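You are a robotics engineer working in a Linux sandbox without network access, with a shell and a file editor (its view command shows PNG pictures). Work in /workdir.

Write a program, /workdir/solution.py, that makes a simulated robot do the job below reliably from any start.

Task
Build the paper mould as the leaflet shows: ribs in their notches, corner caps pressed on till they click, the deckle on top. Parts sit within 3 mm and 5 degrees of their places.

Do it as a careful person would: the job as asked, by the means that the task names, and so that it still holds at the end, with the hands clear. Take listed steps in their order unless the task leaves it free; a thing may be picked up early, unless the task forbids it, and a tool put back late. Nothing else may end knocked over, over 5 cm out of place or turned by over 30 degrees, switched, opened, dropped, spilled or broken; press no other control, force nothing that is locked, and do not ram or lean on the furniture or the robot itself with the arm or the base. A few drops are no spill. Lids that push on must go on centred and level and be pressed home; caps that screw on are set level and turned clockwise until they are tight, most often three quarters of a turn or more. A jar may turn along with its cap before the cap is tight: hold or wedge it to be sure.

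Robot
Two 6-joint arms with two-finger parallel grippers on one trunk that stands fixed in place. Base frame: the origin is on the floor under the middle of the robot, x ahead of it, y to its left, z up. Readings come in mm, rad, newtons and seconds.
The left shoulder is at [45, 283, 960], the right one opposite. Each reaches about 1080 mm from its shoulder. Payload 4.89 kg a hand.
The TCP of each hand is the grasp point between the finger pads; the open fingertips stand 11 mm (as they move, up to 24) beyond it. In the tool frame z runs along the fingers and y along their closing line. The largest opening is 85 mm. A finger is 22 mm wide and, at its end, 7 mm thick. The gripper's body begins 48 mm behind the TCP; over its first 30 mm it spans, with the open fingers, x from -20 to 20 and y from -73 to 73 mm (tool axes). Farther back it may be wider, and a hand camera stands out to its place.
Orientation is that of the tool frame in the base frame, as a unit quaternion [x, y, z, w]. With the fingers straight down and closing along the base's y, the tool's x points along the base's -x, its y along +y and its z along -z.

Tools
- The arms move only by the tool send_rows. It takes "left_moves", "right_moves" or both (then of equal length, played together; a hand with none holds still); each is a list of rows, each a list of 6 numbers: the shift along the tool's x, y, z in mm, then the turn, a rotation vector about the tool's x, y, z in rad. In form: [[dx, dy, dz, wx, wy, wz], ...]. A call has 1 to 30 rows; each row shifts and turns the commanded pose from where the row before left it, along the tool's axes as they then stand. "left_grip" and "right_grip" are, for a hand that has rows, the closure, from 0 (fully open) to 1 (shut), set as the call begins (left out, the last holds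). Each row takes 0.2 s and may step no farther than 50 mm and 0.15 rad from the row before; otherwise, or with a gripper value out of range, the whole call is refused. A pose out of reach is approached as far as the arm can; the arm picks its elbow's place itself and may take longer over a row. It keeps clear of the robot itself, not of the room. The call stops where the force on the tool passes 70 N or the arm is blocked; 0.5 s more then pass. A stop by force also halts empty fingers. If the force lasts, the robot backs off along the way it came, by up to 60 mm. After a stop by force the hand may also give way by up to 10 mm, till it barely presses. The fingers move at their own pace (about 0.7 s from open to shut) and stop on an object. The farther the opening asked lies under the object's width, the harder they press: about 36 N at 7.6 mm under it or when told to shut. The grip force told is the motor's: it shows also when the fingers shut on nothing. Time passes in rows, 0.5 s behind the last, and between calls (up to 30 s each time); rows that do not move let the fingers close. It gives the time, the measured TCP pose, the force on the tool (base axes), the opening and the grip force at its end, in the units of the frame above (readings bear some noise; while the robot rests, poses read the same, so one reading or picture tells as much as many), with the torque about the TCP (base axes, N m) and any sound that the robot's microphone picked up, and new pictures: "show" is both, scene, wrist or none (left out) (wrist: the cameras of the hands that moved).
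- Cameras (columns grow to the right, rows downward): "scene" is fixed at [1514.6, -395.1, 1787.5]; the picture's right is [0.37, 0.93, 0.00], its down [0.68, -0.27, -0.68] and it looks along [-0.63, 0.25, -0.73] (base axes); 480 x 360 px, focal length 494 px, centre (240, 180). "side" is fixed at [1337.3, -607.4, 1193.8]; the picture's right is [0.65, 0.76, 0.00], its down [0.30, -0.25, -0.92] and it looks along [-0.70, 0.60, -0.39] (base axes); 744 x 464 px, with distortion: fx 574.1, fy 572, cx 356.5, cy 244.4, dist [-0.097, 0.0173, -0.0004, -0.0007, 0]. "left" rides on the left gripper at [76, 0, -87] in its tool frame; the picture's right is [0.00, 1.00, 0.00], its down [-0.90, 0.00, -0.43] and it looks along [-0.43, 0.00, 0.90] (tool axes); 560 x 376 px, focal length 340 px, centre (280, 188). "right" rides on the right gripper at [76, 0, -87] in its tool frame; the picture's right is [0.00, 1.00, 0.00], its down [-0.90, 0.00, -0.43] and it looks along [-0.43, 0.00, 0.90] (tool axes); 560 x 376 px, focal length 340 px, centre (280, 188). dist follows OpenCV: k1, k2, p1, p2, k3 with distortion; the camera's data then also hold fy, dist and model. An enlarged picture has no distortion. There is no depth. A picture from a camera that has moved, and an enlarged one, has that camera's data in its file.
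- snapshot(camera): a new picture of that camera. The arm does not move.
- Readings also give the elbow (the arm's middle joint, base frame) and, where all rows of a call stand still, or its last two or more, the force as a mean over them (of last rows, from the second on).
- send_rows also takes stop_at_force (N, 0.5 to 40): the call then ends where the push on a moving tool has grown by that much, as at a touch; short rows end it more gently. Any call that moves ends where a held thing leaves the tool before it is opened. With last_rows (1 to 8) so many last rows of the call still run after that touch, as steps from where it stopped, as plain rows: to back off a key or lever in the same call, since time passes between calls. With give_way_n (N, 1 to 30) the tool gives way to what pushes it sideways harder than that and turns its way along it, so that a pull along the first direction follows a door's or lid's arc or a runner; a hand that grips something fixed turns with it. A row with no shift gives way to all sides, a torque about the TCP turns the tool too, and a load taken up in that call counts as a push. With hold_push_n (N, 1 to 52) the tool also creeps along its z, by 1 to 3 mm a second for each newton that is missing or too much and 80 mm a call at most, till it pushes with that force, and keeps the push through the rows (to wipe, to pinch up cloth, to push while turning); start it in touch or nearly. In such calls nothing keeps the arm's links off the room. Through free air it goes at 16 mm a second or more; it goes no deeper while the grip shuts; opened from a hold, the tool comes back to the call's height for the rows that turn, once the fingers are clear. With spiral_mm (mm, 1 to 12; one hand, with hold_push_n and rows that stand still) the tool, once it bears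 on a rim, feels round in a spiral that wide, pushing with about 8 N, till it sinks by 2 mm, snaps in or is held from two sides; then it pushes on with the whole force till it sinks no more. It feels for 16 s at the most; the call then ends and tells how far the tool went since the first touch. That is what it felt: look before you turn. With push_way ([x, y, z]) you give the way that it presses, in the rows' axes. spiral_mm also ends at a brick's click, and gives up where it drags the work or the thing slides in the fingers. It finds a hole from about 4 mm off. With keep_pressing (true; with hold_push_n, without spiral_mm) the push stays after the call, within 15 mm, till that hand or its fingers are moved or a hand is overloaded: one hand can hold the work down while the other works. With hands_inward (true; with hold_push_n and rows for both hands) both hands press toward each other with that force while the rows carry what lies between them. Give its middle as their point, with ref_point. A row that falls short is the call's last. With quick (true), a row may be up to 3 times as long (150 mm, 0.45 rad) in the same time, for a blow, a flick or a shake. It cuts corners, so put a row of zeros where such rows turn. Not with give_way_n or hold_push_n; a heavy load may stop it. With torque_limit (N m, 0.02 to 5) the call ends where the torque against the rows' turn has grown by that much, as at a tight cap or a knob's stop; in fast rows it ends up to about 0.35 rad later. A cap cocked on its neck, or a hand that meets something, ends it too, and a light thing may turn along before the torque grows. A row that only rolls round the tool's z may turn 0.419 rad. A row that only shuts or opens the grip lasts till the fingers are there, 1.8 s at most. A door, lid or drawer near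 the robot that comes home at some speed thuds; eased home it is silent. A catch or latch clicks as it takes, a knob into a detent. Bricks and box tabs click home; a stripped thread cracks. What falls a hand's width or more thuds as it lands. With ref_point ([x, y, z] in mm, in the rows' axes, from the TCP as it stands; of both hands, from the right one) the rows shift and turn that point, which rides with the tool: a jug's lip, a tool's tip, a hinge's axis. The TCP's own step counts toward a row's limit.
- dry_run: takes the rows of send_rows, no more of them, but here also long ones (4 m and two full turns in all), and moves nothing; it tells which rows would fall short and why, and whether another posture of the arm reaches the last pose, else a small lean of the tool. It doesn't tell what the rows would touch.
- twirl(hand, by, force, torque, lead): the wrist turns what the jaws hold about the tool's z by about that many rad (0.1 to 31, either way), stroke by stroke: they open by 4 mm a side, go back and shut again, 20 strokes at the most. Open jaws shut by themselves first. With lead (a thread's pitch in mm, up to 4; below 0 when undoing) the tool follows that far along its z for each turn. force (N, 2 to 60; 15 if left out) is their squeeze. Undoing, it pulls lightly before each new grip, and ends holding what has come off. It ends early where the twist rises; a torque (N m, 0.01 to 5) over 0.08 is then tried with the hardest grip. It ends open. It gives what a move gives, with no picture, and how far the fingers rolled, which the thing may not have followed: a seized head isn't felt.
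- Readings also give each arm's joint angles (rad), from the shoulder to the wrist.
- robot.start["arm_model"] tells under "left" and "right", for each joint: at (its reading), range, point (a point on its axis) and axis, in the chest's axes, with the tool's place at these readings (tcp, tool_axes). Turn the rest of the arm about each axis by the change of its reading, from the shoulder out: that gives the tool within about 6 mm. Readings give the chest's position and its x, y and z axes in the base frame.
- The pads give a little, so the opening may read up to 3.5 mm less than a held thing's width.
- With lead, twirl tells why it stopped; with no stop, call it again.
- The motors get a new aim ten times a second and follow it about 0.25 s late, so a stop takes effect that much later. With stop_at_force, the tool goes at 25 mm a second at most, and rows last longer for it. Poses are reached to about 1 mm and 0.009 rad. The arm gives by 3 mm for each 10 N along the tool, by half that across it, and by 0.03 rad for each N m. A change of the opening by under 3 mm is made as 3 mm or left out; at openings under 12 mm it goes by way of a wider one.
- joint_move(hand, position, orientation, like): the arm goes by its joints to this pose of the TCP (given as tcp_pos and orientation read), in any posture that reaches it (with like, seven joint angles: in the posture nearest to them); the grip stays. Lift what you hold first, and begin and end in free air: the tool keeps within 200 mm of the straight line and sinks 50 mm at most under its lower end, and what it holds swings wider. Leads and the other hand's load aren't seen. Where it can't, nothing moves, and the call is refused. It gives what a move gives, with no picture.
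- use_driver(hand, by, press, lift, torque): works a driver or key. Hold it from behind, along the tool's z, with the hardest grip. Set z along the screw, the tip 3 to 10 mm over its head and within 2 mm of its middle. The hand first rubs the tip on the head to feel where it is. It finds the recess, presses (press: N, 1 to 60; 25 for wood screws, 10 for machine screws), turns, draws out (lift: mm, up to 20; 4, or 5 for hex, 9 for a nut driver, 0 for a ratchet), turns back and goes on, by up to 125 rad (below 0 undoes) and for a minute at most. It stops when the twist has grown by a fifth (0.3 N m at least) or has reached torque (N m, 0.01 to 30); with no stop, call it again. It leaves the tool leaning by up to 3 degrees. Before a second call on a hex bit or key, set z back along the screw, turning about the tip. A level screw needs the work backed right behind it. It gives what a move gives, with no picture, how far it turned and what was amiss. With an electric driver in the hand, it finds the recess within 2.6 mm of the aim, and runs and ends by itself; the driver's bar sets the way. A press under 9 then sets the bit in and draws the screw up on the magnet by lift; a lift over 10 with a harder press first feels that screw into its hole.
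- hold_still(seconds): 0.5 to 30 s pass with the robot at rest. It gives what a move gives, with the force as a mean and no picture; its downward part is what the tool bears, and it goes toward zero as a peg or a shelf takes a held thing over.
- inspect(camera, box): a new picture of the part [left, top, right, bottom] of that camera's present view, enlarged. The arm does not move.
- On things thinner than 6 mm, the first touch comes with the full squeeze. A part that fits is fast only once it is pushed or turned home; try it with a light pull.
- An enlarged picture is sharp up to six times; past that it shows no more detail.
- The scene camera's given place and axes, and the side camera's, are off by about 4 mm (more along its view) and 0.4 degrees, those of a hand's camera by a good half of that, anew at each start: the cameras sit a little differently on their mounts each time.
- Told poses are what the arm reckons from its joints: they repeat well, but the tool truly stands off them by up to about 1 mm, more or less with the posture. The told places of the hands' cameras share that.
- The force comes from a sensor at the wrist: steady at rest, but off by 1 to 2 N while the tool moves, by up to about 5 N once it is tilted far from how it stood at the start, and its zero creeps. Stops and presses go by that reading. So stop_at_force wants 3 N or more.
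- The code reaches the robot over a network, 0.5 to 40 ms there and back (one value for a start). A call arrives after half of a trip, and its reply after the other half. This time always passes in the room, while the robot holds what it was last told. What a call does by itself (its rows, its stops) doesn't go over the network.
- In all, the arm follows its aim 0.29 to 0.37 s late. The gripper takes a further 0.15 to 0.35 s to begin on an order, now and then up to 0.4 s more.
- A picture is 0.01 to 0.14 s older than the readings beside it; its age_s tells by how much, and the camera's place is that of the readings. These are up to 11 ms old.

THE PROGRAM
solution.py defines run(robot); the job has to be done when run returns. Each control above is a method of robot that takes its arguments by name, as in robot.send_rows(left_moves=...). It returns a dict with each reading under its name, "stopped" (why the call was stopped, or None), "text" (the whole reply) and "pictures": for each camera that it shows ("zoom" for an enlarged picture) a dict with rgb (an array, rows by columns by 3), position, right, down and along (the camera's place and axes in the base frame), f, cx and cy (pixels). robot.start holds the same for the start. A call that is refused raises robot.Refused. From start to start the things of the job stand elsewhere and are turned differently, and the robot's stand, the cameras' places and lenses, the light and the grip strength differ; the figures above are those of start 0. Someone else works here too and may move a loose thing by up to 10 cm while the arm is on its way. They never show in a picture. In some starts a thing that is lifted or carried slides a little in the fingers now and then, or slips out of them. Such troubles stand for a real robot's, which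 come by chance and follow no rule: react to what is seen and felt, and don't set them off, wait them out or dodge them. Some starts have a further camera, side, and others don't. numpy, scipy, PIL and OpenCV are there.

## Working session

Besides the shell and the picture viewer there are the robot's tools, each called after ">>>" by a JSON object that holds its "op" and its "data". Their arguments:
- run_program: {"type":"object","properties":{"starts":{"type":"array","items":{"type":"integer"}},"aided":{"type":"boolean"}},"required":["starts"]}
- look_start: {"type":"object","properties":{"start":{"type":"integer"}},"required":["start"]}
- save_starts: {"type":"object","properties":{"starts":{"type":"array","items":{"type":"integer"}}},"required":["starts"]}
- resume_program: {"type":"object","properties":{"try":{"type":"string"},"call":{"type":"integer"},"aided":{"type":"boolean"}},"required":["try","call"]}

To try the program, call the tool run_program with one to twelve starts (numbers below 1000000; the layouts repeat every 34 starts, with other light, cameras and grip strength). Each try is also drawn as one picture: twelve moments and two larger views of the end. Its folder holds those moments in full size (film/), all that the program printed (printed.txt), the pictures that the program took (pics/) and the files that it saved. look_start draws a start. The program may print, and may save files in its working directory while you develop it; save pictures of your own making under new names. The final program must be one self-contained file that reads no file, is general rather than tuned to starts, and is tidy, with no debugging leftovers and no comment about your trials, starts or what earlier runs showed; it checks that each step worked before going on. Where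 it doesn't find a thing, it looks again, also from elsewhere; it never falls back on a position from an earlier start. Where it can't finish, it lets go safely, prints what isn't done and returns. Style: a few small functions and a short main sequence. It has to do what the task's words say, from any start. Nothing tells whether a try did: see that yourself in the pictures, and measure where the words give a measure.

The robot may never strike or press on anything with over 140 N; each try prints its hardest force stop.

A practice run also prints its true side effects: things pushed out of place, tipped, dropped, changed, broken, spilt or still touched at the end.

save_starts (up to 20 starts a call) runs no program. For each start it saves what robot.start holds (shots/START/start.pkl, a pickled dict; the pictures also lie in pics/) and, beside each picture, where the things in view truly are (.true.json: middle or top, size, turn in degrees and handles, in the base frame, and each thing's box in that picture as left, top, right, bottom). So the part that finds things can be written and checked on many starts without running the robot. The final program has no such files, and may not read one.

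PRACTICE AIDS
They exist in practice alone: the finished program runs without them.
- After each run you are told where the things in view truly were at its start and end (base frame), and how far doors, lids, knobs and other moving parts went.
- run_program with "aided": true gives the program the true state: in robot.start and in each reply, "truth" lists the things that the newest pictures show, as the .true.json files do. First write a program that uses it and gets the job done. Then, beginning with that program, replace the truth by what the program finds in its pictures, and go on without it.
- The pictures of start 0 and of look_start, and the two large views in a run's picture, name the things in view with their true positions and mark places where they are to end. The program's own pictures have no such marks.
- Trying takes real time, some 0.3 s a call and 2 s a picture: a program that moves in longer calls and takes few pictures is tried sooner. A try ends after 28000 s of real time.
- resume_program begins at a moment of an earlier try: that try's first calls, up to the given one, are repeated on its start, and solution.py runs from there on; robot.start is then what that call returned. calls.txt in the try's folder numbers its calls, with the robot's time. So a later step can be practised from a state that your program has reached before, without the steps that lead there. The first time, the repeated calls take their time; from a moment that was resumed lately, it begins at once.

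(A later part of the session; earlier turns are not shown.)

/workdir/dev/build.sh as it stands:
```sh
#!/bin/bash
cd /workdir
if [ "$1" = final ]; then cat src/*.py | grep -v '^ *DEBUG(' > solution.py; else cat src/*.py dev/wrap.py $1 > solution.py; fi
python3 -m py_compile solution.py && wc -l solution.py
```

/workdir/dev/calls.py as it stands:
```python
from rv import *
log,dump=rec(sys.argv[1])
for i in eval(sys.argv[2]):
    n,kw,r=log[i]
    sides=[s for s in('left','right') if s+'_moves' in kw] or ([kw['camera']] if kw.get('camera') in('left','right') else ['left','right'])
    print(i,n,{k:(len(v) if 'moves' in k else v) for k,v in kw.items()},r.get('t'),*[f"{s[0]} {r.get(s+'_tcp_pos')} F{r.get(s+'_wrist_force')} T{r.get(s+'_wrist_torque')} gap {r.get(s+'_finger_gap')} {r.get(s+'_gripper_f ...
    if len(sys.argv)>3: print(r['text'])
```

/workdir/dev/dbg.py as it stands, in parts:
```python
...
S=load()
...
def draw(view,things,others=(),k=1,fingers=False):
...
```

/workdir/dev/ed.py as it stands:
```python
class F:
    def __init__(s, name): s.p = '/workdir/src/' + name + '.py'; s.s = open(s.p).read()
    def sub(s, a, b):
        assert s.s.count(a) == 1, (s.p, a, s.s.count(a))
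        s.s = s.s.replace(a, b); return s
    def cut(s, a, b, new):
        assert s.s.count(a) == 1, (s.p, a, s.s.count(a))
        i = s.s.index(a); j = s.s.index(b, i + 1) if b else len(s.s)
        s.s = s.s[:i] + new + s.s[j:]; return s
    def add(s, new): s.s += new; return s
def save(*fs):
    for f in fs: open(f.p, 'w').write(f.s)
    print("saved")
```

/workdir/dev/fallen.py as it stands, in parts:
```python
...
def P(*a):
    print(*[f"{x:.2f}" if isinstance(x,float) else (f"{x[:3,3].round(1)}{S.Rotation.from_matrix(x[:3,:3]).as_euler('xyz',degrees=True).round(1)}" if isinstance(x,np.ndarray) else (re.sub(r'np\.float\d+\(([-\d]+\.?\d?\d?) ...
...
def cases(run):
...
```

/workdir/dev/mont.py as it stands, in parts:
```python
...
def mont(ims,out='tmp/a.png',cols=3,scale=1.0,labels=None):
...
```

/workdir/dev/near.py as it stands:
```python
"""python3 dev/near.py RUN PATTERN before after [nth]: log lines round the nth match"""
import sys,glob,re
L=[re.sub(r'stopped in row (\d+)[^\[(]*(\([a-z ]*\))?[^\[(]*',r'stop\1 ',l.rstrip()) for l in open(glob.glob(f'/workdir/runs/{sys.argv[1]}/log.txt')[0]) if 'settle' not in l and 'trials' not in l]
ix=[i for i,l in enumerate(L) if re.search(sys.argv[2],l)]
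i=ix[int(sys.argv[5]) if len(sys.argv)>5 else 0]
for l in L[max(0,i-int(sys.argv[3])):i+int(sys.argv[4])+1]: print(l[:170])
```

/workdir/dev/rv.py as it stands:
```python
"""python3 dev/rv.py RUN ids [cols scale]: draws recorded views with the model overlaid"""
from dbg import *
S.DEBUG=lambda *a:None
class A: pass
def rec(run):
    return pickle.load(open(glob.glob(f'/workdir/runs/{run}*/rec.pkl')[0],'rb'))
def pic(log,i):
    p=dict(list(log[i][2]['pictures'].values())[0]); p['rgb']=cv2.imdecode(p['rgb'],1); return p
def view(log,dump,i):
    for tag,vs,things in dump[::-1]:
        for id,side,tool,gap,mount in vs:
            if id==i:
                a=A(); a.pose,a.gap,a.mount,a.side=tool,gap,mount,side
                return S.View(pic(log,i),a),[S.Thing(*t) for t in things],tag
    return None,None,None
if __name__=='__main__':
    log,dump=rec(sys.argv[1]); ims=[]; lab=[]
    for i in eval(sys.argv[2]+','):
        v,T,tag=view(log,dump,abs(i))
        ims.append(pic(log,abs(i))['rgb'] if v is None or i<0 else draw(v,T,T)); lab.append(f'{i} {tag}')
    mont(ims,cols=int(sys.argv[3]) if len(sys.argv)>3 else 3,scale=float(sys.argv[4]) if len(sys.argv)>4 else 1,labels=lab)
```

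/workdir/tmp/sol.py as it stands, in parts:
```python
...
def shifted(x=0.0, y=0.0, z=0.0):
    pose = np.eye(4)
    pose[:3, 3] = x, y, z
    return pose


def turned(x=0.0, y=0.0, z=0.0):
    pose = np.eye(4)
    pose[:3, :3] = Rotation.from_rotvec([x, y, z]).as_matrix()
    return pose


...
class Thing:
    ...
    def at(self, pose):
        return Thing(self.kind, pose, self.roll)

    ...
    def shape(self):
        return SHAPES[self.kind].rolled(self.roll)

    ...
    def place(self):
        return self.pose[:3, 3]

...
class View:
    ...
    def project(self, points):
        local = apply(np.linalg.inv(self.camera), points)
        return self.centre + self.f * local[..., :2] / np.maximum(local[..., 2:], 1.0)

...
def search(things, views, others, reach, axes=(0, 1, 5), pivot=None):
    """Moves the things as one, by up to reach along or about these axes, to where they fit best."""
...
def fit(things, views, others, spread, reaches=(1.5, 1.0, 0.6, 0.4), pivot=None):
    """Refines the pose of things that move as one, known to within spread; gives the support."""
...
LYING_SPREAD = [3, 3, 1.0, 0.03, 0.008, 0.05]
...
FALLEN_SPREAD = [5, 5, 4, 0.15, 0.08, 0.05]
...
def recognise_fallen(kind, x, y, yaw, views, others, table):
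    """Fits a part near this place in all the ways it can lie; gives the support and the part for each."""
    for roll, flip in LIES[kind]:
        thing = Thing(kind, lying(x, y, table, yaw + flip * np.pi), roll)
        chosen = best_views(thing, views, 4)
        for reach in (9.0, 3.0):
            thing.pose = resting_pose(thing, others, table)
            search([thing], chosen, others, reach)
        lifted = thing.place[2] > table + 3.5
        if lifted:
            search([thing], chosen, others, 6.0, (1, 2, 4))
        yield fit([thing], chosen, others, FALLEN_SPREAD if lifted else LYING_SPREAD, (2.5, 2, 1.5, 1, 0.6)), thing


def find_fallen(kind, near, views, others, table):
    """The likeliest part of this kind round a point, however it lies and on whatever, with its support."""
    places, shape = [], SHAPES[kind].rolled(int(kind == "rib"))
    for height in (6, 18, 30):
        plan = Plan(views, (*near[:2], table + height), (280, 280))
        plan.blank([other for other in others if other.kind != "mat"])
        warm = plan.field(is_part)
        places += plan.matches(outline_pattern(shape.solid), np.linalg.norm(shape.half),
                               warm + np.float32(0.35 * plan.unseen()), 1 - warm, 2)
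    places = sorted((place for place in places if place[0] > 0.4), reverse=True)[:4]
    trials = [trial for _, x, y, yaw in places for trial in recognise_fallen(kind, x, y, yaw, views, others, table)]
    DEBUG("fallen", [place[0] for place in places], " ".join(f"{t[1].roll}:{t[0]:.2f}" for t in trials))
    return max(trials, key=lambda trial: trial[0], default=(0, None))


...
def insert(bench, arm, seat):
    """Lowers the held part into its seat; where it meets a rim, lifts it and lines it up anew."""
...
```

```bash
cd /workdir; timeout 550 python3 dev/fallen.py 022_start123 023_start129 023_start131 023_start133 021_start100 021_start111 022_start117 022_start118 022_start122 2>&1 | cut -c1-200
```

```text
== 022_start123 end rail [520.5  46.  818.4] [67, 69, 71, 73]
fallen [0.78, 0.76, 0.72, 0.41] 0:0.65 1:0.85 1:0.59 2:0.60 0:0.64 1:0.85 1:0.59 2:0.60 0:0.64 1:0.85 1:0.58 2:0.60 0:0.36 1:0.57 1:0.34 2:0.35
-> 0.85 1 [492.5  23.4 741.2][  0.2  -0.  -81. ] 2.49
== 022_start123 end rail [506.8 -29.5 812. ] [237, 239, 241, 243]
fallen [0.79, 0.74, 0.67, 0.41] 0:0.66 1:0.78 1:0.57 2:0.62 0:0.66 1:0.78 1:0.57 2:0.62 0:0.66 1:0.78 1:0.57 2:0.62 0:0.42 1:0.39 1:0.39 2:0.30
-> 0.78 1 [537.8 145.  739.2][ 0.6 -0.1  8.6] 2.73
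== 022_start123 end rail [507.3 -29.2 811.1] [334, 336, 338, 340]
fallen [0.78, 0.74, 0.66, 0.42] 0:0.64 1:0.77 1:0.56 2:0.61 0:0.64 1:0.77 1:0.56 2:0.61 0:0.64 1:0.77 1:0.56 2:0.61 0:0.41 1:0.34 1:0.36 2:0.29
-> 0.77 1 [537.1 144.4 739.3][ 0.5 -0.   8.6] 2.68
== 023_start129 rib [718.7 147.2 819.2] [230, 232, 234, 236]
fallen [0.95, 0.77, 0.51, 0.44] 0:0.56 1:0.96 0:0.56 1:0.96 0:0.42 1:0.71 0:0.20 1:0.21
-> 0.96 1 [719.5 206.3 740.2][-0.5 -0.  -1.4] 1.54
== 023_start131 end rail [532.8 -20.5 824. ] [145, 147, 149, 151]
fallen [0.73, 0.70, 0.60, 0.48] 0:0.92 1:0.63 1:0.60 2:0.52 0:0.92 1:0.71 1:0.64 2:0.60 0:0.92 1:0.64 1:0.64 2:0.52 0:0.93 1:0.72 1:0.64 2:0.53
-> 0.93 0 [542.5  24.1 759.2][ 0.3 19.5 33.3] 3.00
== 023_start131 end rail [695.  -80.2 810.5] [308, 310, 312, 314]
fallen [0.78, 0.73, 0.67, 0.40] 0:0.71 1:0.66 1:0.90 2:0.68 0:0.71 1:0.66 1:0.90 2:0.68 0:0.71 1:0.66 1:0.90 2:0.68 0:0.70 1:0.63 1:0.69 2:0.57
-> 0.90 1 [529.6  46.8 741.3][   0.5   -1.  -148.5] 2.79
== 023_start131 end rail [628.9 -28.6 825.2] [333, 335, 337, 339]
fallen [0.60, 0.59, 0.59, 0.50] 0:0.50 1:0.53 1:0.48 2:0.51 0:0.47 1:0.45 1:0.49 2:0.43 0:0.46 1:0.49 1:0.48 2:0.50 0:0.47 1:0.44 1:0.53 2:0.50
-> 0.53 1 [568.4  19.9 756.2][   1.3  -13.5 -145.4] 3.04
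== 023_start133 rib [ 816.9 -101.8  826.5] [278, 280, 282, 284]
fallen [0.92, 0.78, 0.46, 0.42] 0:0.31 1:0.80 0:0.32 1:0.80 0:0.22 1:0.31 0:0.22 1:0.34
-> 0.80 1 [ 871.6 -145.   741. ][ -0.1   0.7 -46.4] 1.73
== 021_start100 rib [871.5 -72.5 819.9] [274, 276, 278, 280]
fallen [0.66, 0.47, 0.44, 0.44] 0:0.89 1:0.51 0:0.90 1:0.51 0:0.64 1:0.29 0:0.00 1:0.00
-> 0.90 0 [920.9 -97.3 739.9][ 0.2  0.  82.2] 1.46
== 021_start111 side rail [630.   -9.4 824. ] [110, 112, 114, 116]
fallen [0.85, 0.80, 0.76, 0.44] 0:0.93 0:0.73 1:0.56 1:0.70 3:0.67 3:0.65 0:0.93 0:0.73 1:0.56 1:0.71 3:0.67 3:0.65 0:0.93 0:0.73 1:0.56 1:0.70 3:0.67 3:0.65 0:0.40 0:0.38 1:0.40 1:0.44 3:0.51 3:0.46
-> 0.93 0 [642.7   7.5 742.2][  0.3   0.  -58.8] 5.87
== 022_start117 rib [ 907.4 -204.2  784.7] [323, 325, 327, 329]
fallen [0.74, 0.57, 0.54, 0.54] 0:0.79 1:0.30 0:0.79 1:0.30 0:0.72 1:0.55 0:0.27 1:0.19
-> 0.79 0 [ 908.6 -192.1  739.9][ 0.5 -0.  82.4] 1.50
== 022_start118 side rail [650.5  51.  787.8] [117, 122, 124, 126]
fallen [0.96, 0.87, 0.78, 0.43] 0:0.89 0:0.71 1:0.54 1:0.66 3:0.64 3:0.64 0:0.89 0:0.71 1:0.54 1:0.66 3:0.64 3:0.64 0:0.89 0:0.71 1:0.54 1:0.66 3:0.64 3:0.64 0:0.26 0:0.26 1:0.26 1:0.29 3:0.30 3:0.28
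-> 0.89 0 [650.2  48.6 741.3][-0.3  0.   0.9] 6.08
== 022_start118 end rail [492.1  19.6 788.2] [202, 204, 206, 208]
fallen [0.96, 0.86, 0.76, 0.41] 0:0.97 1:0.71 1:0.69 2:0.61 0:0.97 1:0.71 1:0.69 2:0.61 0:0.97 1:0.71 1:0.69 2:0.61 0:0.35 1:0.24 1:0.33 2:0.23
-> 0.97 0 [492.   19.3 739.3][  0.    0.1 -88.5] 2.54
== 022_start122 side rail [673.2 -90.3 785.7] [71, 73, 75, 77]
fallen [0.93, 0.87, 0.65, 0.41] 0:0.59 0:0.72 1:0.65 1:0.52 3:0.58 3:0.63 0:0.58 0:0.72 1:0.64 1:0.51 3:0.58 3:0.63 0:0.58 0:0.72 1:0.63 1:0.52 3:0.58 3:0.63 0:0.22 0:0.22 1:0.23 1:0.21 3:0.24 3:0.30
-> 0.72 0 [671.6 -89.9 739.3][   1.1   -0.1 -163.4] 6.19
```

```bash
cd /workdir; cat > tmp/c7.py <<'EOF'
import sys; sys.path.insert(0,'/workdir/dev')
from fallen import *
S.DEBUG=P
kind,near,views,things,table=list(itertools.islice(cases('023_start131'),3))[2]
s,bar=S.find_fallen(kind,near,views,things,table)
P(s,bar.roll,bar.pose)
from PIL import Image
ims=[]
for v in views:
    im=draw(v,[bar],things); im=np.asarray(im) if not isinstance(im,np.ndarray) else im
    c=v.project(bar.place)*im.shape[1]/560; x,y=int(c[0]),int(c[1]); r=int(130*im.shape[1]/560)
    ims.append(S.cv2.resize(np.pad(im,((r,r),(r,r),(0,0)))[max(y,0):max(y,0)+2*r,max(x,0):max(x,0)+2*r],(640,640)))
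mont(ims,cols=2,scale=1)
EOF
python3 tmp/c7.py | cut -c1-200; sed -n 15,40p dev/rv.py
```

```text
fallen [0.60, 0.59, 0.59, 0.50] 0:0.50 1:0.53 1:0.48 2:0.51 0:0.47 1:0.45 1:0.49 2:0.43 0:0.46 1:0.49 1:0.48 2:0.50 0:0.47 1:0.44 1:0.53 2:0.50
0.53 1 [568.4  19.9 756.2][   1.3  -13.5 -145.4]
    return None,None,None
if __name__=='__main__':
    log,dump=rec(sys.argv[1]); ims=[]; lab=[]
    for i in eval(sys.argv[2]+','):
        v,T,tag=view(log,dump,abs(i))
        ims.append(pic(log,abs(i))['rgb'] if v is None or i<0 else draw(v,T,T)); lab.append(f'{i} {tag}')
    mont(ims,cols=int(sys.argv[3]) if len(sys.argv)>3 else 3,scale=float(sys.argv[4]) if len(sys.argv)>4 else 1,labels=lab)
```

View /workdir/tmp/a.png

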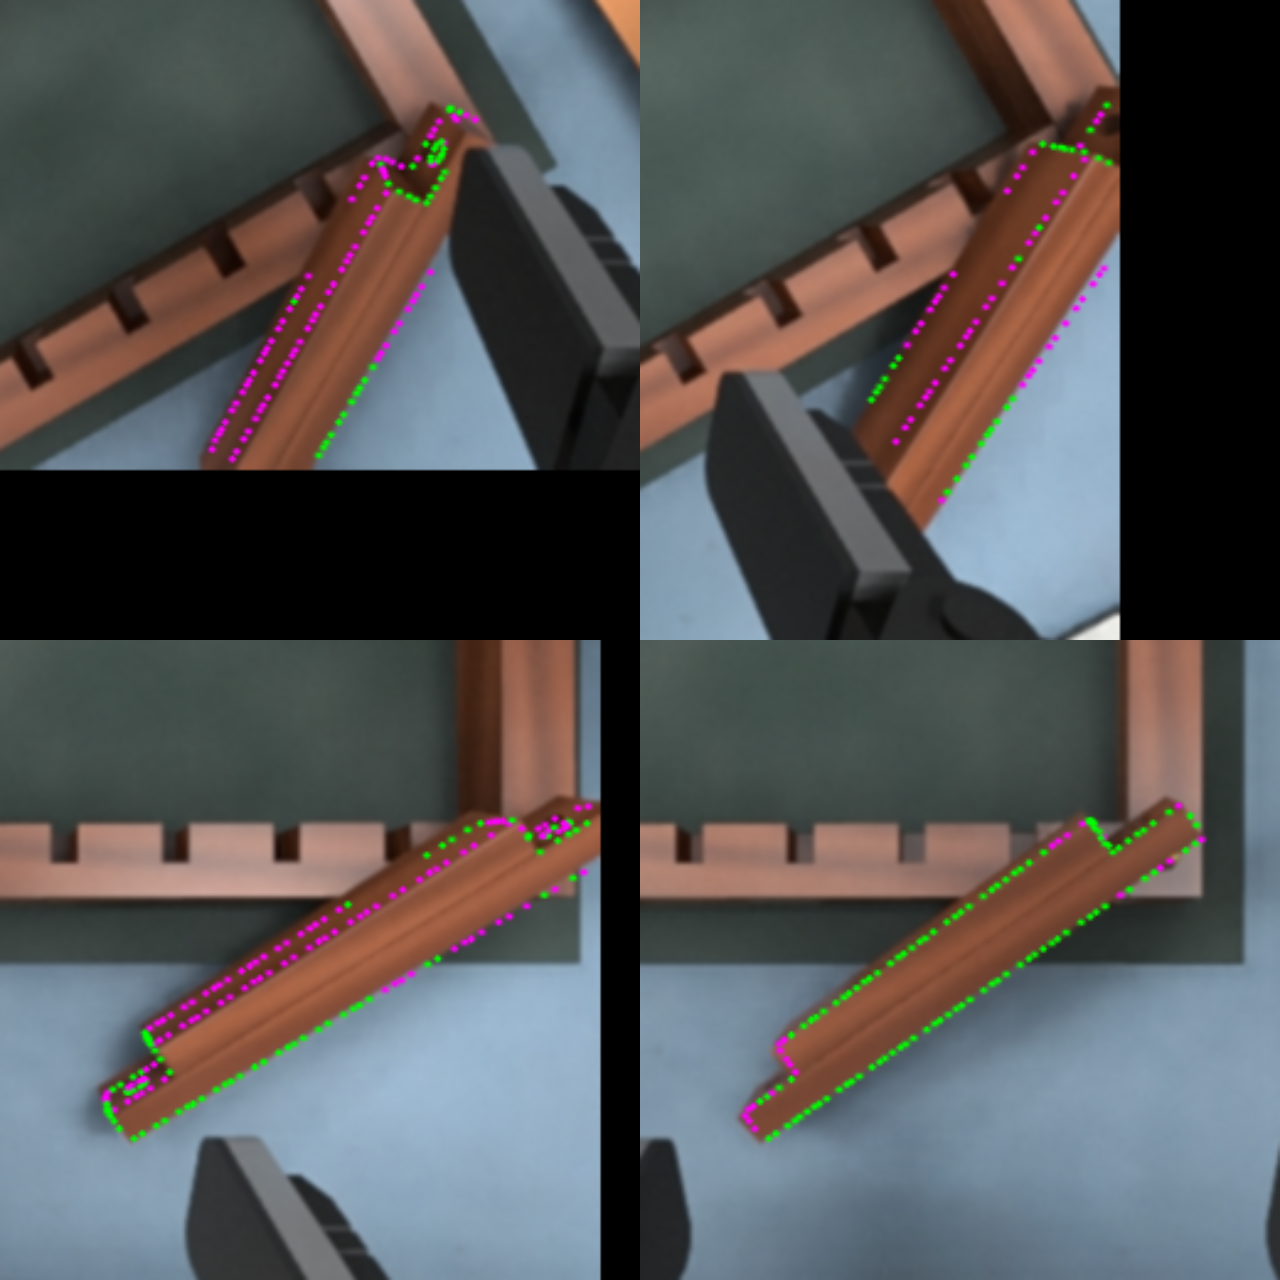

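```bash
cd /workdir/dev; python3 - <<'EOF'
from ed import *
g=F('b_gfind')
g.cut('''        lifted = thing.place[2] > table + 3.5
''','''

def find_fallen(''','''        if thing.place[2] < table + 3.5:
            yield fit([thing], chosen, others, LYING_SPREAD, (2.5, 2, 1.5, 1, 0.6)), thing
        for twist in (0, -0.4, 0.4)[:1 if kind == "deckle" else 3] if thing.place[2] > table + 3.5 else ():
            leaning = thing.at(thing.pose @ shifted(z=thing.height / 2) @ turned(x=twist) @ shifted(z=-thing.height / 2))
            search([leaning], chosen, others, 6.0, (1, 2, 4))
            fit([leaning], chosen, others, FALLEN_SPREAD, (3, 2.5, 2))
            yield fit([leaning], chosen, others, FALLEN_SPREAD, (2, 1.5, 1, 0.6)), leaning
''')
save(g)
EOF
cd /workdir; dev/build.sh; timeout 550 python3 dev/fallen.py 023_start131 2>&1 | cut -c1-400
```

```text
saved
1944 solution.py
== 023_start131 end rail [532.8 -20.5 824. ] [145, 147, 149, 151]
fallen [0.73, 0.70, 0.60, 0.48] 0:0.92 0:0.58 0:0.53 1:0.63 1:0.30 1:0.34 1:0.63 1:0.40 1:0.29 2:0.52 2:0.29 2:0.34 0:0.92 0:0.63 0:0.37 1:0.72 1:0.37 1:0.33 1:0.63 1:0.32 1:0.31 2:0.60 2:0.33 2:0.34 0:0.92 0:0.59 0:0.39 1:0.66 1:0.36 1:0.34 1:0.62 1:0.40 1:0.36 2:0.52 2:0.34 2:0.33 0:0.92 0:0.59 0:0.36 1:0.72 1:0.33 1:0.33 1:0.62 1:0.40 1:0.28 2:0.52 2:0.30 2:0.33
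-> 0.92 0 [542.5  24.1 759.2][ 0.4 19.5 33.3] 4.63
== 023_start131 end rail [695.  -80.2 810.5] [308, 310, 312, 314]
fallen [0.78, 0.73, 0.67, 0.40] 0:0.71 1:0.66 1:0.90 2:0.68 0:0.71 1:0.66 1:0.90 2:0.68 0:0.71 1:0.66 1:0.90 2:0.68 0:0.69 0:0.33 0:0.43 1:0.74 1:0.40 1:0.35 1:0.70 1:0.30 1:0.40 2:0.61 2:0.32 2:0.22
-> 0.90 1 [529.6  46.8 741.3][   0.5   -1.  -148.5] 3.05
== 023_start131 end rail [628.9 -28.6 825.2] [333, 335, 337, 339]
fallen [0.60, 0.59, 0.59, 0.50] 0:0.45 0:0.79 0:0.49 1:0.50 1:0.69 1:0.44 1:0.50 1:0.56 1:0.92 2:0.45 2:0.71 2:0.46 0:0.40 0:0.77 0:0.50 1:0.40 1:0.69 1:0.45 1:0.51 1:0.56 1:0.92 2:0.39 2:0.71 2:0.49 0:0.40 0:0.78 0:0.51 1:0.45 1:0.68 1:0.46 1:0.48 1:0.56 1:0.92 2:0.45 2:0.70 2:0.50 0:0.41 0:0.80 0:0.43 1:0.42 1:0.68 1:0.44 1:0.51 1:0.54 1:0.92 2:0.45 2:0.71 2:0.45
-> 0.92 1 [572.1  16.6 758.4][  14.4  -11.2 -145.3] 4.60
```

>>> {"op": "run_program", "data": {"starts": [123,127,129,131,133]}}

```text
start 123: the program ran to its end; ended at 687 s after 498 calls; force stops 0; side effects: none; picture: runs/024_start123/film.png
truly, at the start (base frame, mm): labelled side rail middle [620.0, -163.0, 757.0], turned 180.0 degrees; plain side rail middle [613.0, -205.0, 757.0], turned -178.0 degrees; end rail middle [355.0, -109.0, 751.0], turned 111.0 degrees; end rail middle [514.0, 21.0, 753.0], turned 5.0 degrees; mould rib middle [798.0, -191.0, 747.0], turned -170.0 degrees; mould rib middle [618.0, -21.0, 749.0], turned 124.0 degrees; mould rib middle [993.0, -107.0, 747.0], turned 6.0 degrees; mould rib middle [941.0, 103.0, 747.0], turned 18.0 degrees; wire screen middle [319.0, 69.0, 757.0], turned 19.0 degrees; deckle frame middle [812.0, 33.0, 746.0], turned 88.0 degrees; corner cap middle [554.0, -244.0, 748.0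], turned 28.0 degrees; corner cap middle [249.0, -159.0, 748.0], turned 84.0 degrees; corner cap middle [461.0, -245.0, 748.0], turned -18.0 degrees; corner cap middle [364.0, -247.0, 748.0], turned -23.0 degrees; mould leaflet middle [658.0, 304.0, 873.0], turned 1.0 degrees
truly, at the end (base frame, mm): labelled side rail middle [601.0, -99.0, 759.0], turned 0.0 degrees; plain side rail middle [602.0, 39.0, 759.0], turned 180.0 degrees; end rail middle [695.0, -30.0, 753.0], turned 180.0 degrees; end rail middle [507.0, -30.0, 753.0], turned 180.0 degrees; mould rib middle [584.0, -31.0, 757.0], turned 180.0 degrees; mould rib middle [550.0, -31.0, 757.0], turned 180.0 degrees; mould rib middle [653.0, -32.0, 757.0], turned 0.0 degrees; mould rib middle [618.0, -31.0, 757.0], turned 180.0 degrees; wire screen middle [601.0, -30.0, 765.0], turned 0.0 degrees; deckle frame middle [601.0, -31.0, 773.0], turned 180.0 degrees; corner cap middle [508.0, 39.0, 775.0], turned 7.0 degrees; corner cap middle [696.0, 39.0, 775.0], turned 97.0 degrees; corner cap middle [507.0, -99.0, 775.0], turned -19.0 degrees; corner cap middle [695.0, -100.0, 775.0], turned -24.0 degrees
The mould is built.

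start 127: the program ran to its end; ended at 824 s after 595 calls; force stops 0; side effects: none; picture: runs/024_start127/film.png
truly, at the start (base frame, mm): labelled side rail middle [574.0, -13.0, 759.0], turned -83.0 degrees; plain side rail middle [709.0, -130.0, 758.0], turned -135.0 degrees; end rail middle [471.0, -104.0, 751.0], turned 2.0 degrees; end rail middle [426.0, -125.0, 751.0], turned -3.0 degrees; mould rib middle [820.0, -119.0, 747.0], turned 1.0 degrees; mould rib middle [890.0, -139.0, 747.0], turned 32.0 degrees; mould rib middle [916.0, 123.0, 747.0], turned -167.0 degrees; mould rib middle [1027.0, -143.0, 747.0], turned 140.0 degrees; wire screen middle [395.0, 83.0, 757.0], turned 6.0 degrees; deckle frame middle [727.0, 85.0, 748.0], turned -176.0 degrees; corner cap middle [550.0, -198.0, 748.0], turned 164.0 degrees; corner cap middle [538.0, -160.0, 748.0], turned 116.0 degrees; corner cap middle [350.0, -119.0, 748.0], turned -79.0 degrees; corner cap middle [334.0, -158.0, 748.0], turned 134.0 degrees; mould leaflet middle [647.0, 307.0, 873.0], turned -1.0 degrees
truly, at the end (base frame, mm): labelled side rail middle [652.0, -50.0, 759.0], turned 0.0 degrees; plain side rail middle [651.0, 88.0, 759.0], turned -180.0 degrees; end rail middle [557.0, 18.0, 753.0], turned -180.0 degrees; end rail middle [745.0, 20.0, 753.0], turned 0.0 degrees; mould rib middle [600.0, 17.0, 757.0], turned 0.0 degrees; mould rib middle [634.0, 18.0, 757.0], turned 0.0 degrees; mould rib middle [669.0, 20.0, 757.0], turned -180.0 degrees; mould rib middle [702.0, 18.0, 757.0], turned -180.0 degrees; wire screen middle [651.0, 19.0, 765.0], turned 0.0 degrees; deckle frame middle [651.0, 19.0, 773.0], turned -180.0 degrees; corner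 cap middle [746.0, -50.0, 775.0], turned 164.0 degrees; corner cap middle [558.0, -51.0, 775.0], turned 116.0 degrees; corner cap middle [557.0, 88.0, 775.0], turned -80.0 degrees; corner cap middle [745.0, 88.0, 775.0], turned 134.0 degrees
end rail 1: the right arm did not get to [556.  19. 827.]: stopped in row 2 (right hand): the held thing left the tool; the commanded pose is now the measured one
The mould is built.

start 129: the program ran to its end; ended at 846 s after 580 calls; force stops 0; side effects: none; picture: runs/024_start129/film.png
truly, at the start (base frame, mm): labelled side rail middle [583.0, 23.0, 759.0], turned 9.0 degrees; plain side rail middle [665.0, -106.0, 757.0], turned 178.0 degrees; end rail middle [557.0, -50.0, 751.0], turned -87.0 degrees; end rail middle [406.0, -73.0, 751.0], turned -8.0 degrees; mould rib middle [719.0, 198.0, 747.0], turned 89.0 degrees; mould rib middle [852.0, -91.0, 747.0], turned 9.0 degrees; mould rib middle [752.0, -57.0, 747.0], turned 79.0 degrees; mould rib middle [908.0, -80.0, 747.0], turned 14.0 degrees; wire screen middle [354.0, 108.0, 757.0], turned 2.0 degrees; deckle frame middle [947.0, 108.0, 746.0], turned -6.0 degrees; corner cap middle [682.0, 76.0, 750.0], turned 65.0 degrees; corner cap middle [465.0, -111.0, 748.0], turned 173.0 degrees; corner cap middle [498.0, 183.0, 748.0], turned 152.0 degrees; corner cap middle [322.0, -16.0, 748.0], turned 178.0 degrees; mould leaflet middle [687.0, 338.0, 873.0], turned 2.0 degrees
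truly, at the end (base frame, mm): labelled side rail middle [650.0, 0.0, 759.0], turned 0.0 degrees; plain side rail middle [650.0, 139.0, 759.0], turned 180.0 degrees; end rail middle [556.0, 70.0, 753.0], turned 0.0 degrees; end rail middle [744.0, 69.0, 753.0], turned 0.0 degrees; mould rib middle [599.0, 68.0, 757.0], turned -180.0 degrees; mould rib middle [667.0, 69.0, 757.0], turned 0.0 degrees; mould rib middle [633.0, 68.0, 757.0], turned 180.0 degrees; mould rib middle [701.0, 69.0, 757.0], turned 0.0 degrees; wire screen middle [650.0, 70.0, 765.0], turned 0.0 degrees; deckle frame middle [649.0, 70.0, 773.0], turned 0.0 degrees; corner cap middle [744.0, 1.0, 775.0], turned 65.0 degrees; corner cap middle [556.0, 0.0, 775.0], turned 173.0 degrees; corner cap middle [556.0, 139.0, 775.0], turned 152.0 degrees; corner cap middle [744.0, 139.0, 775.0], turned 179.0 degrees
labelled side rail: the side rail is not in the fingers
rib 4: the right arm did not get to [797. -65. 783.]: stopped in row 8 (right hand): the held thing left the tool; the commanded pose is now the measured one
The mould is built.

start 131: the program ran to its end; ended at 1300 s after 881 calls; force stops 0; side effects: none; picture: runs/024_start131/film.png
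truly, at the start (base frame, mm): labelled side rail middle [600.0, -210.0, 757.0], turned 2.0 degrees; plain side rail middle [631.0, -256.0, 757.0], turned -177.0 degrees; end rail middle [531.0, -19.0, 753.0], turned -174.0 degrees; end rail middle [342.0, -298.0, 751.0], turned -87.0 degrees; mould rib middle [600.0, -145.0, 749.0], turned -104.0 degrees; mould rib middle [688.0, -298.0, 747.0], turned -87.0 degrees; mould rib middle [958.0, -246.0, 747.0], turned 90.0 degrees; mould rib middle [802.0, -196.0, 747.0], turned 38.0 degrees; wire screen middle [337.0, 1.0, 757.0], turned 3.0 degrees; deckle frame middle [895.0, 14.0, 746.0], turned 179.0 degrees; corner cap middle [361.0, -215.0, 748.0], turned 79.0 degrees; corner cap middle [454.0, -210.0, 748.0], turned -25.0 degrees; corner cap middle [268.0, -176.0, 748.0], turned 118.0 degrees; corner cap middle [329.0, -226.0, 748.0], turned 91.0 degrees; mould leaflet middle [681.0, 225.0, 873.0], turned -2.0 degrees
truly, at the end (base frame, mm): labelled side rail middle [602.0, -149.0, 759.0], turned 0.0 degrees; plain side rail middle [601.0, -10.0, 759.0], turned 180.0 degrees; end rail middle [507.0, -79.0, 753.0], turned 0.0 degrees; end rail middle [695.0, -79.0, 753.0], turned 0.0 degrees; mould rib middle [619.0, -78.0, 757.0], turned -180.0 degrees; mould rib middle [551.0, -81.0, 757.0], turned 0.0 degrees; mould rib middle [652.0, -80.0, 757.0], turned -180.0 degrees; mould rib middle [585.0, -78.0, 757.0], turned 0.0 degrees; wire screen middle [601.0, -80.0, 765.0], turned 0.0 degrees; deckle frame middle [895.0, 14.0, 746.0], turned 179.0 degrees; corner cap middle [507.0, -10.0, 775.0], turned 79.0 degrees; corner cap middle [508.0, -149.0, 775.0], turned -25.0 degrees; corner cap middle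 [696.0, -148.0, 775.0], turned 117.0 degrees; corner cap middle [421.0, -259.0, 746.0], turned 17.0 degrees
plain side rail: the right arm did not get to [600. -11. 828.]: stopped in row 5 (right hand): the held thing left the tool; the commanded pose is now the measured one
cap 3: the right arm did not get to [ 695. -148.  849.]: stopped in row 7 (right hand): the held thing left the tool; the commanded pose is now the measured one
cap 4: the cap is no longer where it was
cap 4: the cap is no longer where it was
cap 4: the cap is no longer where it was
cap 4: no loose cap is in sight
cap 4: the cap is no longer where it was
Not done: cap 4, deckle

start 133: the program ran to its end; ended at 750 s after 550 calls; force stops 0; side effects: none; picture: runs/024_start133/film.png
truly, at the start (base frame, mm): labelled side rail middle [700.0, -99.0, 759.0], turned 0.0 degrees; plain side rail middle [700.0, -205.0, 757.0], turned -180.0 degrees; end rail middle [707.0, -50.0, 753.0], turned 97.0 degrees; end rail middle [424.0, -116.0, 751.0], turned 66.0 degrees; mould rib middle [1048.0, -164.0, 747.0], turned 63.0 degrees; mould rib middle [853.0, -95.0, 747.0], turned -2.0 degrees; mould rib middle [931.0, -192.0, 747.0], turned -3.0 degrees; mould rib middle [754.0, -144.0, 747.0], turned 97.0 degrees; wire screen middle [473.0, 42.0, 757.0], turned -6.0 degrees; deckle frame middle [1002.0, 18.0, 746.0], turned -176.0 degrees; corner cap middle [551.0, -148.0, 748.0], turned 139.0 degrees; corner cap middle [619.0, -163.0, 748.0], turned 164.0 degrees; corner cap middle [552.0, -207.0, 748.0], turned 149.0 degrees; corner cap middle [515.0, -235.0, 748.0], turned -152.0 degrees; mould leaflet middle [702.0, 267.0, 873.0], turned 1.0 degrees
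truly, at the end (base frame, mm): labelled side rail middle [701.0, -99.0, 759.0], turned 0.0 degrees; plain side rail middle [701.0, 39.0, 759.0], turned 180.0 degrees; end rail middle [607.0, -30.0, 753.0], turned 180.0 degrees; end rail middle [795.0, -30.0, 753.0], turned 0.0 degrees; mould rib middle [752.0, -30.0, 757.0], turned 0.0 degrees; mould rib middle [684.0, -31.0, 757.0], turned 0.0 degrees; mould rib middle [718.0, -32.0, 757.0], turned 0.0 degrees; mould rib middle [650.0, -32.0, 757.0], turned -180.0 degrees; wire screen middle [701.0, -31.0, 765.0], turned 0.0 degrees; deckle frame middle [701.0, -31.0, 773.0], turned 180.0 degrees; corner cap middle [607.0, 39.0, 775.0], turned 141.0 degrees; corner cap middle [607.0, -99.0, 775.0], turned 165.0 degrees; corner cap middle [795.0, -99.0, 775.0], turned 150.0 degrees; corner cap middle [795.0, 39.0, 775.0], turned -152.0 degrees
plain side rail: the right arm did not get to [700.  39. 828.]: stopped in row 4 (right hand): the held thing left the tool; the commanded pose is now the measured one
rib 4: the right arm did not get to [751. -31. 832.]: stopped in row 8 (right hand): the held thing left the tool; the commanded pose is now the measured one
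cap 2: the cap is not in the fingers
The mould is built.
```

```bash
cd /workdir; for k in 127 129 131 133; do echo == $k; grep -E 'TROUBLE|lost|hand over|taken|make room|SOUND.*thud|CRASH' runs/024_start$k/log.txt | cut -c1-250; done; python3 dev/near.py 024_start131 'TROUBLE.*849' 1 14 | grep -v single | cut -c1-250
```

```text
== 127
#89 make room <deckle [ 414.2 -124.2  739.2] 3.6> (<end rail [ 426.  -125.6  740.5] 87.2> <end rail [ 470.6 -103.9  740.6] -88.4> <cap [ 537.7 -160.9  739.8] 0.0> <cap [ 334.3 -158.6  740. ] 0.0> <cap [ 349.7 -119.   739.9] -0.0>)
#216 TROUBLE the right arm did not get to [556.  19. 827.]: stopped in row 2 (right hand): the held thing left the tool; the commanded pose is now the measured one
#236 lost 0.95 0 P[ 622.7 -108.6  740.4][ 0.   0.  -0.4] (v226 v228 v230 v232 v234 v236)
== 129
#73 TROUBLE the side rail is not in the fingers
#90 lost 0.93 0 P[583.2  23.2 742.4][-0.  -0.   9.3] (v80 v82 v84 v86 v88 v90)
#290 TROUBLE the right arm did not get to [797. -65. 783.]: stopped in row 8 (right hand): the held thing left the tool; the commanded pose is now the measured one
#311 lost 0.87 1 P[817.9 -61.1 739.2][ 1.4  0.  81.9] (v300 v302 v304 v306 v308 v311)
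#311 hand over <rib~ [817.9 -61.1 739.2] 81.9> left P[ 0.  -0.  26.5][180.   0.  -0.] P[-51.   -0.   26.5][180.   0.  -0.] P[800.  -80.  849.4][-45.    0.  -22.9] P[ 749.8 -106.2  739.4][  0.    0.  126.9]
#327 taken 8.20 [-1.3  1.7  2. ] [-0.1  2.5 -0.1] [-0.28 -0.86 -0.48|3 1 -2.8] v327
== 131
#111 TROUBLE the right arm did not get to [600. -11. 828.]: stopped in row 5 (right hand): the held thing left the tool; the commanded pose is now the measured one
#131 lost 0.97 0 P[ 630.9 -254.9  739.8][   0.3    0.  -178.8] (v121 v123 v125 v127 v129 v131)
#402 TROUBLE the right arm did not get to [ 695. -148.  849.]: stopped in row 7 (right hand): the held thing left the tool; the commanded pose is now the measured one
#527 TROUBLE the cap is no longer where it was
#621 TROUBLE the cap is no longer where it was
#715 TROUBLE the cap is no longer where it was
#847 TROUBLE no loose cap is in sight
#876 TROUBLE the cap is no longer where it was
== 133
#88 TROUBLE the right arm did not get to [700.  39. 828.]: stopped in row 4 (right hand): the held thing left the tool; the commanded pose is now the measured one
#108 lost 0.96 0 P[ 700.5 -206.7  740.6][   0.2   -0.1 -176.7] (v98 v100 v102 v104 v106 v108)
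#277 TROUBLE the right arm did not get to [751. -31. 832.]: stopped in row 8 (right hand): the held thing left the tool; the commanded pose is now the measured one
#297 lost 0.94 0 P[ 855.6 -144.6  741.7][ -1.7   1.1 -48.4] (v287 v289 v291 v293 v295 v297)
#407 TROUBLE the cap is not in the fingers
#402 STOPPED stop7 
#402 TROUBLE the right arm did not get to [ 695. -148.  849.]: stop7 
#403 put back P[ 465.7 -197.3  830.8][-179.8   -0.5  179.9] 0.00 v403
#410 frame 0.98 [-0.02 0.03 0.15|3 3 -0.1] (v408 v409 v410)
#476 loose (<deckle [893.6  13.4 741.3] -1.2> <cap [ 268.2 -175.4  739.8] 0.0>) (cap)
#476 STEP cap 3
#476 fit in <cap [ 268.2 -175.4  739.8] 0.0> right P[-0.  -0.  26.5][-180.    0. -150.]
#478 refit <cap [ 268.3 -175.7  739.7] 0.0> 1.00 v478
#482 gripped <cap [ 268.3 -175.7  739.7] 0.0> 12.80 [-0.18 -0.27 0.15|-1 2 -6.2]
#485 held <cap [ 694.1 -146.6  823.2] 0.3> (0.97 0.97) [-0.14 0.17 -0.05|1 -2 -0.0] (v485)
#485 frame 0.89 [0.29 -0.65 -0.82|-1 -3 -1.5] (v485)
#488 held <cap [ 694.1 -147.7  790. ] 0.3> (0.97 0.97) [-0.23 -0.14 0.34|-1 2 -0.0] (v487 v488)
#488 frame 0.93 [-0.09 0.21 -0.09|1 1 1.0] (v487 v488)
#488 pin 0.75 [0.14 -0.17 0.00|-0 0 0.0]
#488 align 0 [0.81 -0.94 -0.00|0 0 -4.6] 2.71
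#491 held <cap [ 694.5 -148.7  790.1] -0.1> (0.97 0.97) [-0.08 -0.04 0.15|1 -1 -0.0] (v490 v491)
```

```bash
cd /workdir; python3 dev/near.py 024_start129 'TROUBLE' 6 3 | cut -c1-250; echo; python3 dev/near.py 024_start129 'hand over' 0 9 | cut -c1-250; echo;  python3 dev/near.py 024_start133 'TROUBLE the cap' 4 5 | cut -c1-250; python3 dev/calls.py 024_start129 'range(318,338)' | cut -c1-200; python3 - <<'EOF'
import sys; sys.path.insert(0,'/workdir/dev')
from rv import *
log,dump=rec('024_start129'); l2,d2=rec('024_start131')
ids=[i for i in range(318,338) if log[i][0]=='snapshot']
ids2=[i for i in range(411,420) if l2[i][0]=='snapshot'][:2]+[527]
mont([pic(log,i)['rgb'] for i in ids[:3]]+[pic(l2,i)['rgb'] for i in ids2],cols=3,scale=1,labels=[str(i) for i in ids[:3]+ids2])
EOF
```

```text
#62 lowered -0.60 [-0.1  0.3  0.9] [0.21 0.24 -0.60|-0 1 -4.4]
#66 refit <cap [798.   69.6 739.4] -0.3> 1.00 v66
#66 fit in <side rail [582.9  22.6 742.3] 9.4> right P[-0.  0. 31.][180.   0. 180.]
#68 refit <side rail [582.6  23.  742.4] 9.4> 0.90 v68
#72 gripped <side rail [582.6  23.  742.4] 9.4> 21.80 [-0.56 0.32 -0.35|3 6 -2.7]
#73 STOPPED stop2 
#73 TROUBLE the side rail is not in the fingers
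#74 put back P[583.1  23.7 789.1][-179.8   -0.4 -170.5] 0.00 v74
#86 fallen (0.93 0.86 0.83 0.43) 0:0.89 0:0.69 1:0.59 1:0.73 3:0.67 3:0.70 0:0.89 0:0.69 1:0.58 1:0.73 3:0.67 3:0.70 0:0.89 0:0.69 1:0.59 1:0.73 3:0.67 3:0.70 0:0.22 0:0.
#90 fallen (0.92 0.84 0.75 0.43) 0:0.93 0:0.73 1:0.57 1:0.70 3:0.67 3:0.68 0:0.93 0:0.73 1:0.57 1:0.70 3:0.67 3:0.68 0:0.93 0:0.73 1:0.58 1:0.70 3:0.66 3:0.68 0:0.31 0:0.

#311 hand over <rib~ [817.9 -61.1 739.2] 81.9> left P[ 0.  -0.  26.5][180.   0.  -0.] P[-51.   -0.   26.5][180.   0.  -0.] P[800.  -80.  849.4][-45.    0.  -22.9] P[ 749.
#313 refit <rib~ [817.6 -61.8 739.2] 81.9> 0.96 v313
#317 gripped <rib~ [817.6 -61.8 739.2] 81.9> 13.70 [0.55 -0.33 0.22|2 4 -4.0]
#323 held <rib~ [800.2 -80.9 849.2] -23.4> (0.93 0.92) [0.34 -0.21 -0.54|-0 16 -0.0] (v323)
#327 taken 8.20 [-1.3  1.7  2. ] [-0.1  2.5 -0.1] [-0.28 -0.86 -0.48|3 1 -2.8] v327
#334 held <rib [ 748.7 -103.7  753.5] 126.9> (1.00 1.00) [2.18 0.04 -1.84|-0 22 -0.2] (v334)
#335 lowered 0.25 [-0.9 -0.1  0.3] [2.28 -0.78 0.25|-3 14 -0.4]
#339 refit <rib [ 749.7 -104.8  739.2] 126.9> 1.00 v339
#339 fit in <rib [ 749.7 -104.8  739.2] 126.9> right P[-0.   0.  26.5][180.   0. 180.]
#341 refit <rib [ 750.2 -105.1  738.8] 126.9> 0.99 v341

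#401 STEP cap 2
#401 fit in <cap [ 551.6 -147.4  740.3] 0.0> right P[-0.  -0.  26.5][-180.    0. -150.]
#403 refit <cap [ 551.9 -147.8  740.2] 0.0> 1.00 v403
#407 gripped <cap [ 551.9 -147.8  740.2] 0.0> 0.00 [0.03 0.44 -0.27|-1 4 -0.0]
#407 TROUBLE the cap is not in the fingers
#408 put back P[ 551.7 -147.4  767. ][ 179.9   -0.2 -150. ] 0.00 v408
#415 frame 0.96 [-0.60 0.16 -0.25|2 -1 0.3] (v413 v414 v415)
#423 loose (<deckle [1002.4   18.7  739.4] 3.7> <cap [ 552.  -206.8  740.4] 0.0> <cap [ 515.  -234.1  740.1] 0.0> <cap [542.8 -91.4 740.9] 0.0>) ()
#423 STEP cap 2
#423 fit in <cap [542.8 -91.4 740.9] 0.0> right P[-0.  -0.  26.5][-180.    0. -150.]
318 send_rows {'left_moves': 2} 460.2 l [817.4, -61.3, 780.7] F[-0.5, 1.2, -0.1] T[-0.18, -0.09, -0.01] gap 13.7 28.8 
319 send_rows {'left_moves': 30} 466.9 l [710.7, 1.8, 850.4] F[-0.4, 1.7, -0.6] T[-0.22, -0.01, 0.05] gap 13.7 28.0 
320 send_rows {'left_moves': 18} 471.3 l [807.8, -63.2, 868.3] F[-0.2, 2.5, 0.1] T[-0.29, -0.03, 0.21] gap 13.7 28.6 
321 send_rows {'right_moves': 26} 477.2 r [720.7, -134.9, 937.5] F[-0.7, 2.1, 1.9] T[-0.35, -0.05, -0.09] gap 85.0 0.0 
322 send_rows {'right_moves': 1, 'right_grip': 0.7411764705882353} 479.0 r [720.6, -135.0, 937.4] F[-0.9, 2.2, 1.9] T[-0.37, -0.06, -0.1] gap 22.2 0.0 
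323 snapshot {'camera': 'left'} None l None FNone TNone gap None None 
324 send_rows {'right_moves': 4} 480.5 r [739.8, -93.3, 891.9] F[-0.3, 2.2, 2.1] T[-0.37, -0.01, -0.05] gap 22.2 0.1 
325 send_rows {'right_moves': 9, 'stop_at_force': 7} 483.0 r [749.2, -70.4, 867.4] F[-0.6, 1.8, 1.9] T[-0.33, -0.03, -0.05] gap 22.2 0.0 
326 send_rows {'right_moves': 1, 'right_grip': 1.0} 484.2 r [749.1, -70.4, 867.3] F[-1.3, 1.7, 2.0] T[-0.33, -0.08, -0.04] gap 8.2 29.2 
327 snapshot {'camera': 'right'} None r None FNone TNone gap None None 
328 send_rows {'left_moves': 1, 'left_grip': 0.7211764705882353} 485.6 l [807.8, -63.3, 868.1] F[-0.4, 2.3, 0.3] T[-0.25, -0.05, 0.21] gap 23.8 0.0 
329 send_rows {'left_moves': 11} 488.4 l [835.1, 2.5, 939.0] F[-0.5, 1.9, -0.3] T[-0.27, -0.02, 0.2] gap 23.8 0.1 
330 send_rows {'left_moves': 1, 'left_grip': 0.0} 490.3 l [835.2, 2.5, 939.0] F[-0.3, 2.1, 0.0] T[-0.26, -0.02, 0.19] gap 85.0 0.0 
331 send_rows {'left_moves': 26} 496.1 l [328.7, 496.8, 1114.4] F[0.2, 0.8, 0.5] T[-0.09, 0.03, 0.0] gap 85.0 0.1 
332 send_rows {'right_moves': 30} 502.8 r [778.9, -141.7, 823.4] F[-1.2, -0.4, 0.0] T[0.03, -0.14, 0.0] gap 8.2 28.8 
333 send_rows {'right_moves': 4} 504.3 r [780.6, -146.3, 781.8] F[-1.1, -0.4, 0.0] T[0.05, -0.13, 0.01] gap 8.2 28.7 
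334 snapshot {'camera': 'right'} None r None FNone TNone gap None None 
335 send_rows {'right_moves': 12, 'stop_at_force': 4} 507.5 r [781.1, -146.6, 767.6] F[-0.9, -0.1, 0.3] T[0.04, -0.11, 0.01] gap 8.2 29.3 stopped in row 12 (right hand): the force on the tool changed 
336 send_rows {'right_moves': 1, 'right_grip': 0.7858823529411765} 508.8 r [780.9, -146.6, 767.5] F[-1.1, -0.5, 0.2] T[0.07, -0.15, 0.01] gap 17.9 0.2 
337 send_rows {'right_moves': 6} 510.6 r [779.6, -146.1, 832.7] F[-0.8, -0.2, -0.7] T[0.03, -0.11, -0.02] gap 17.9 0.1 
```

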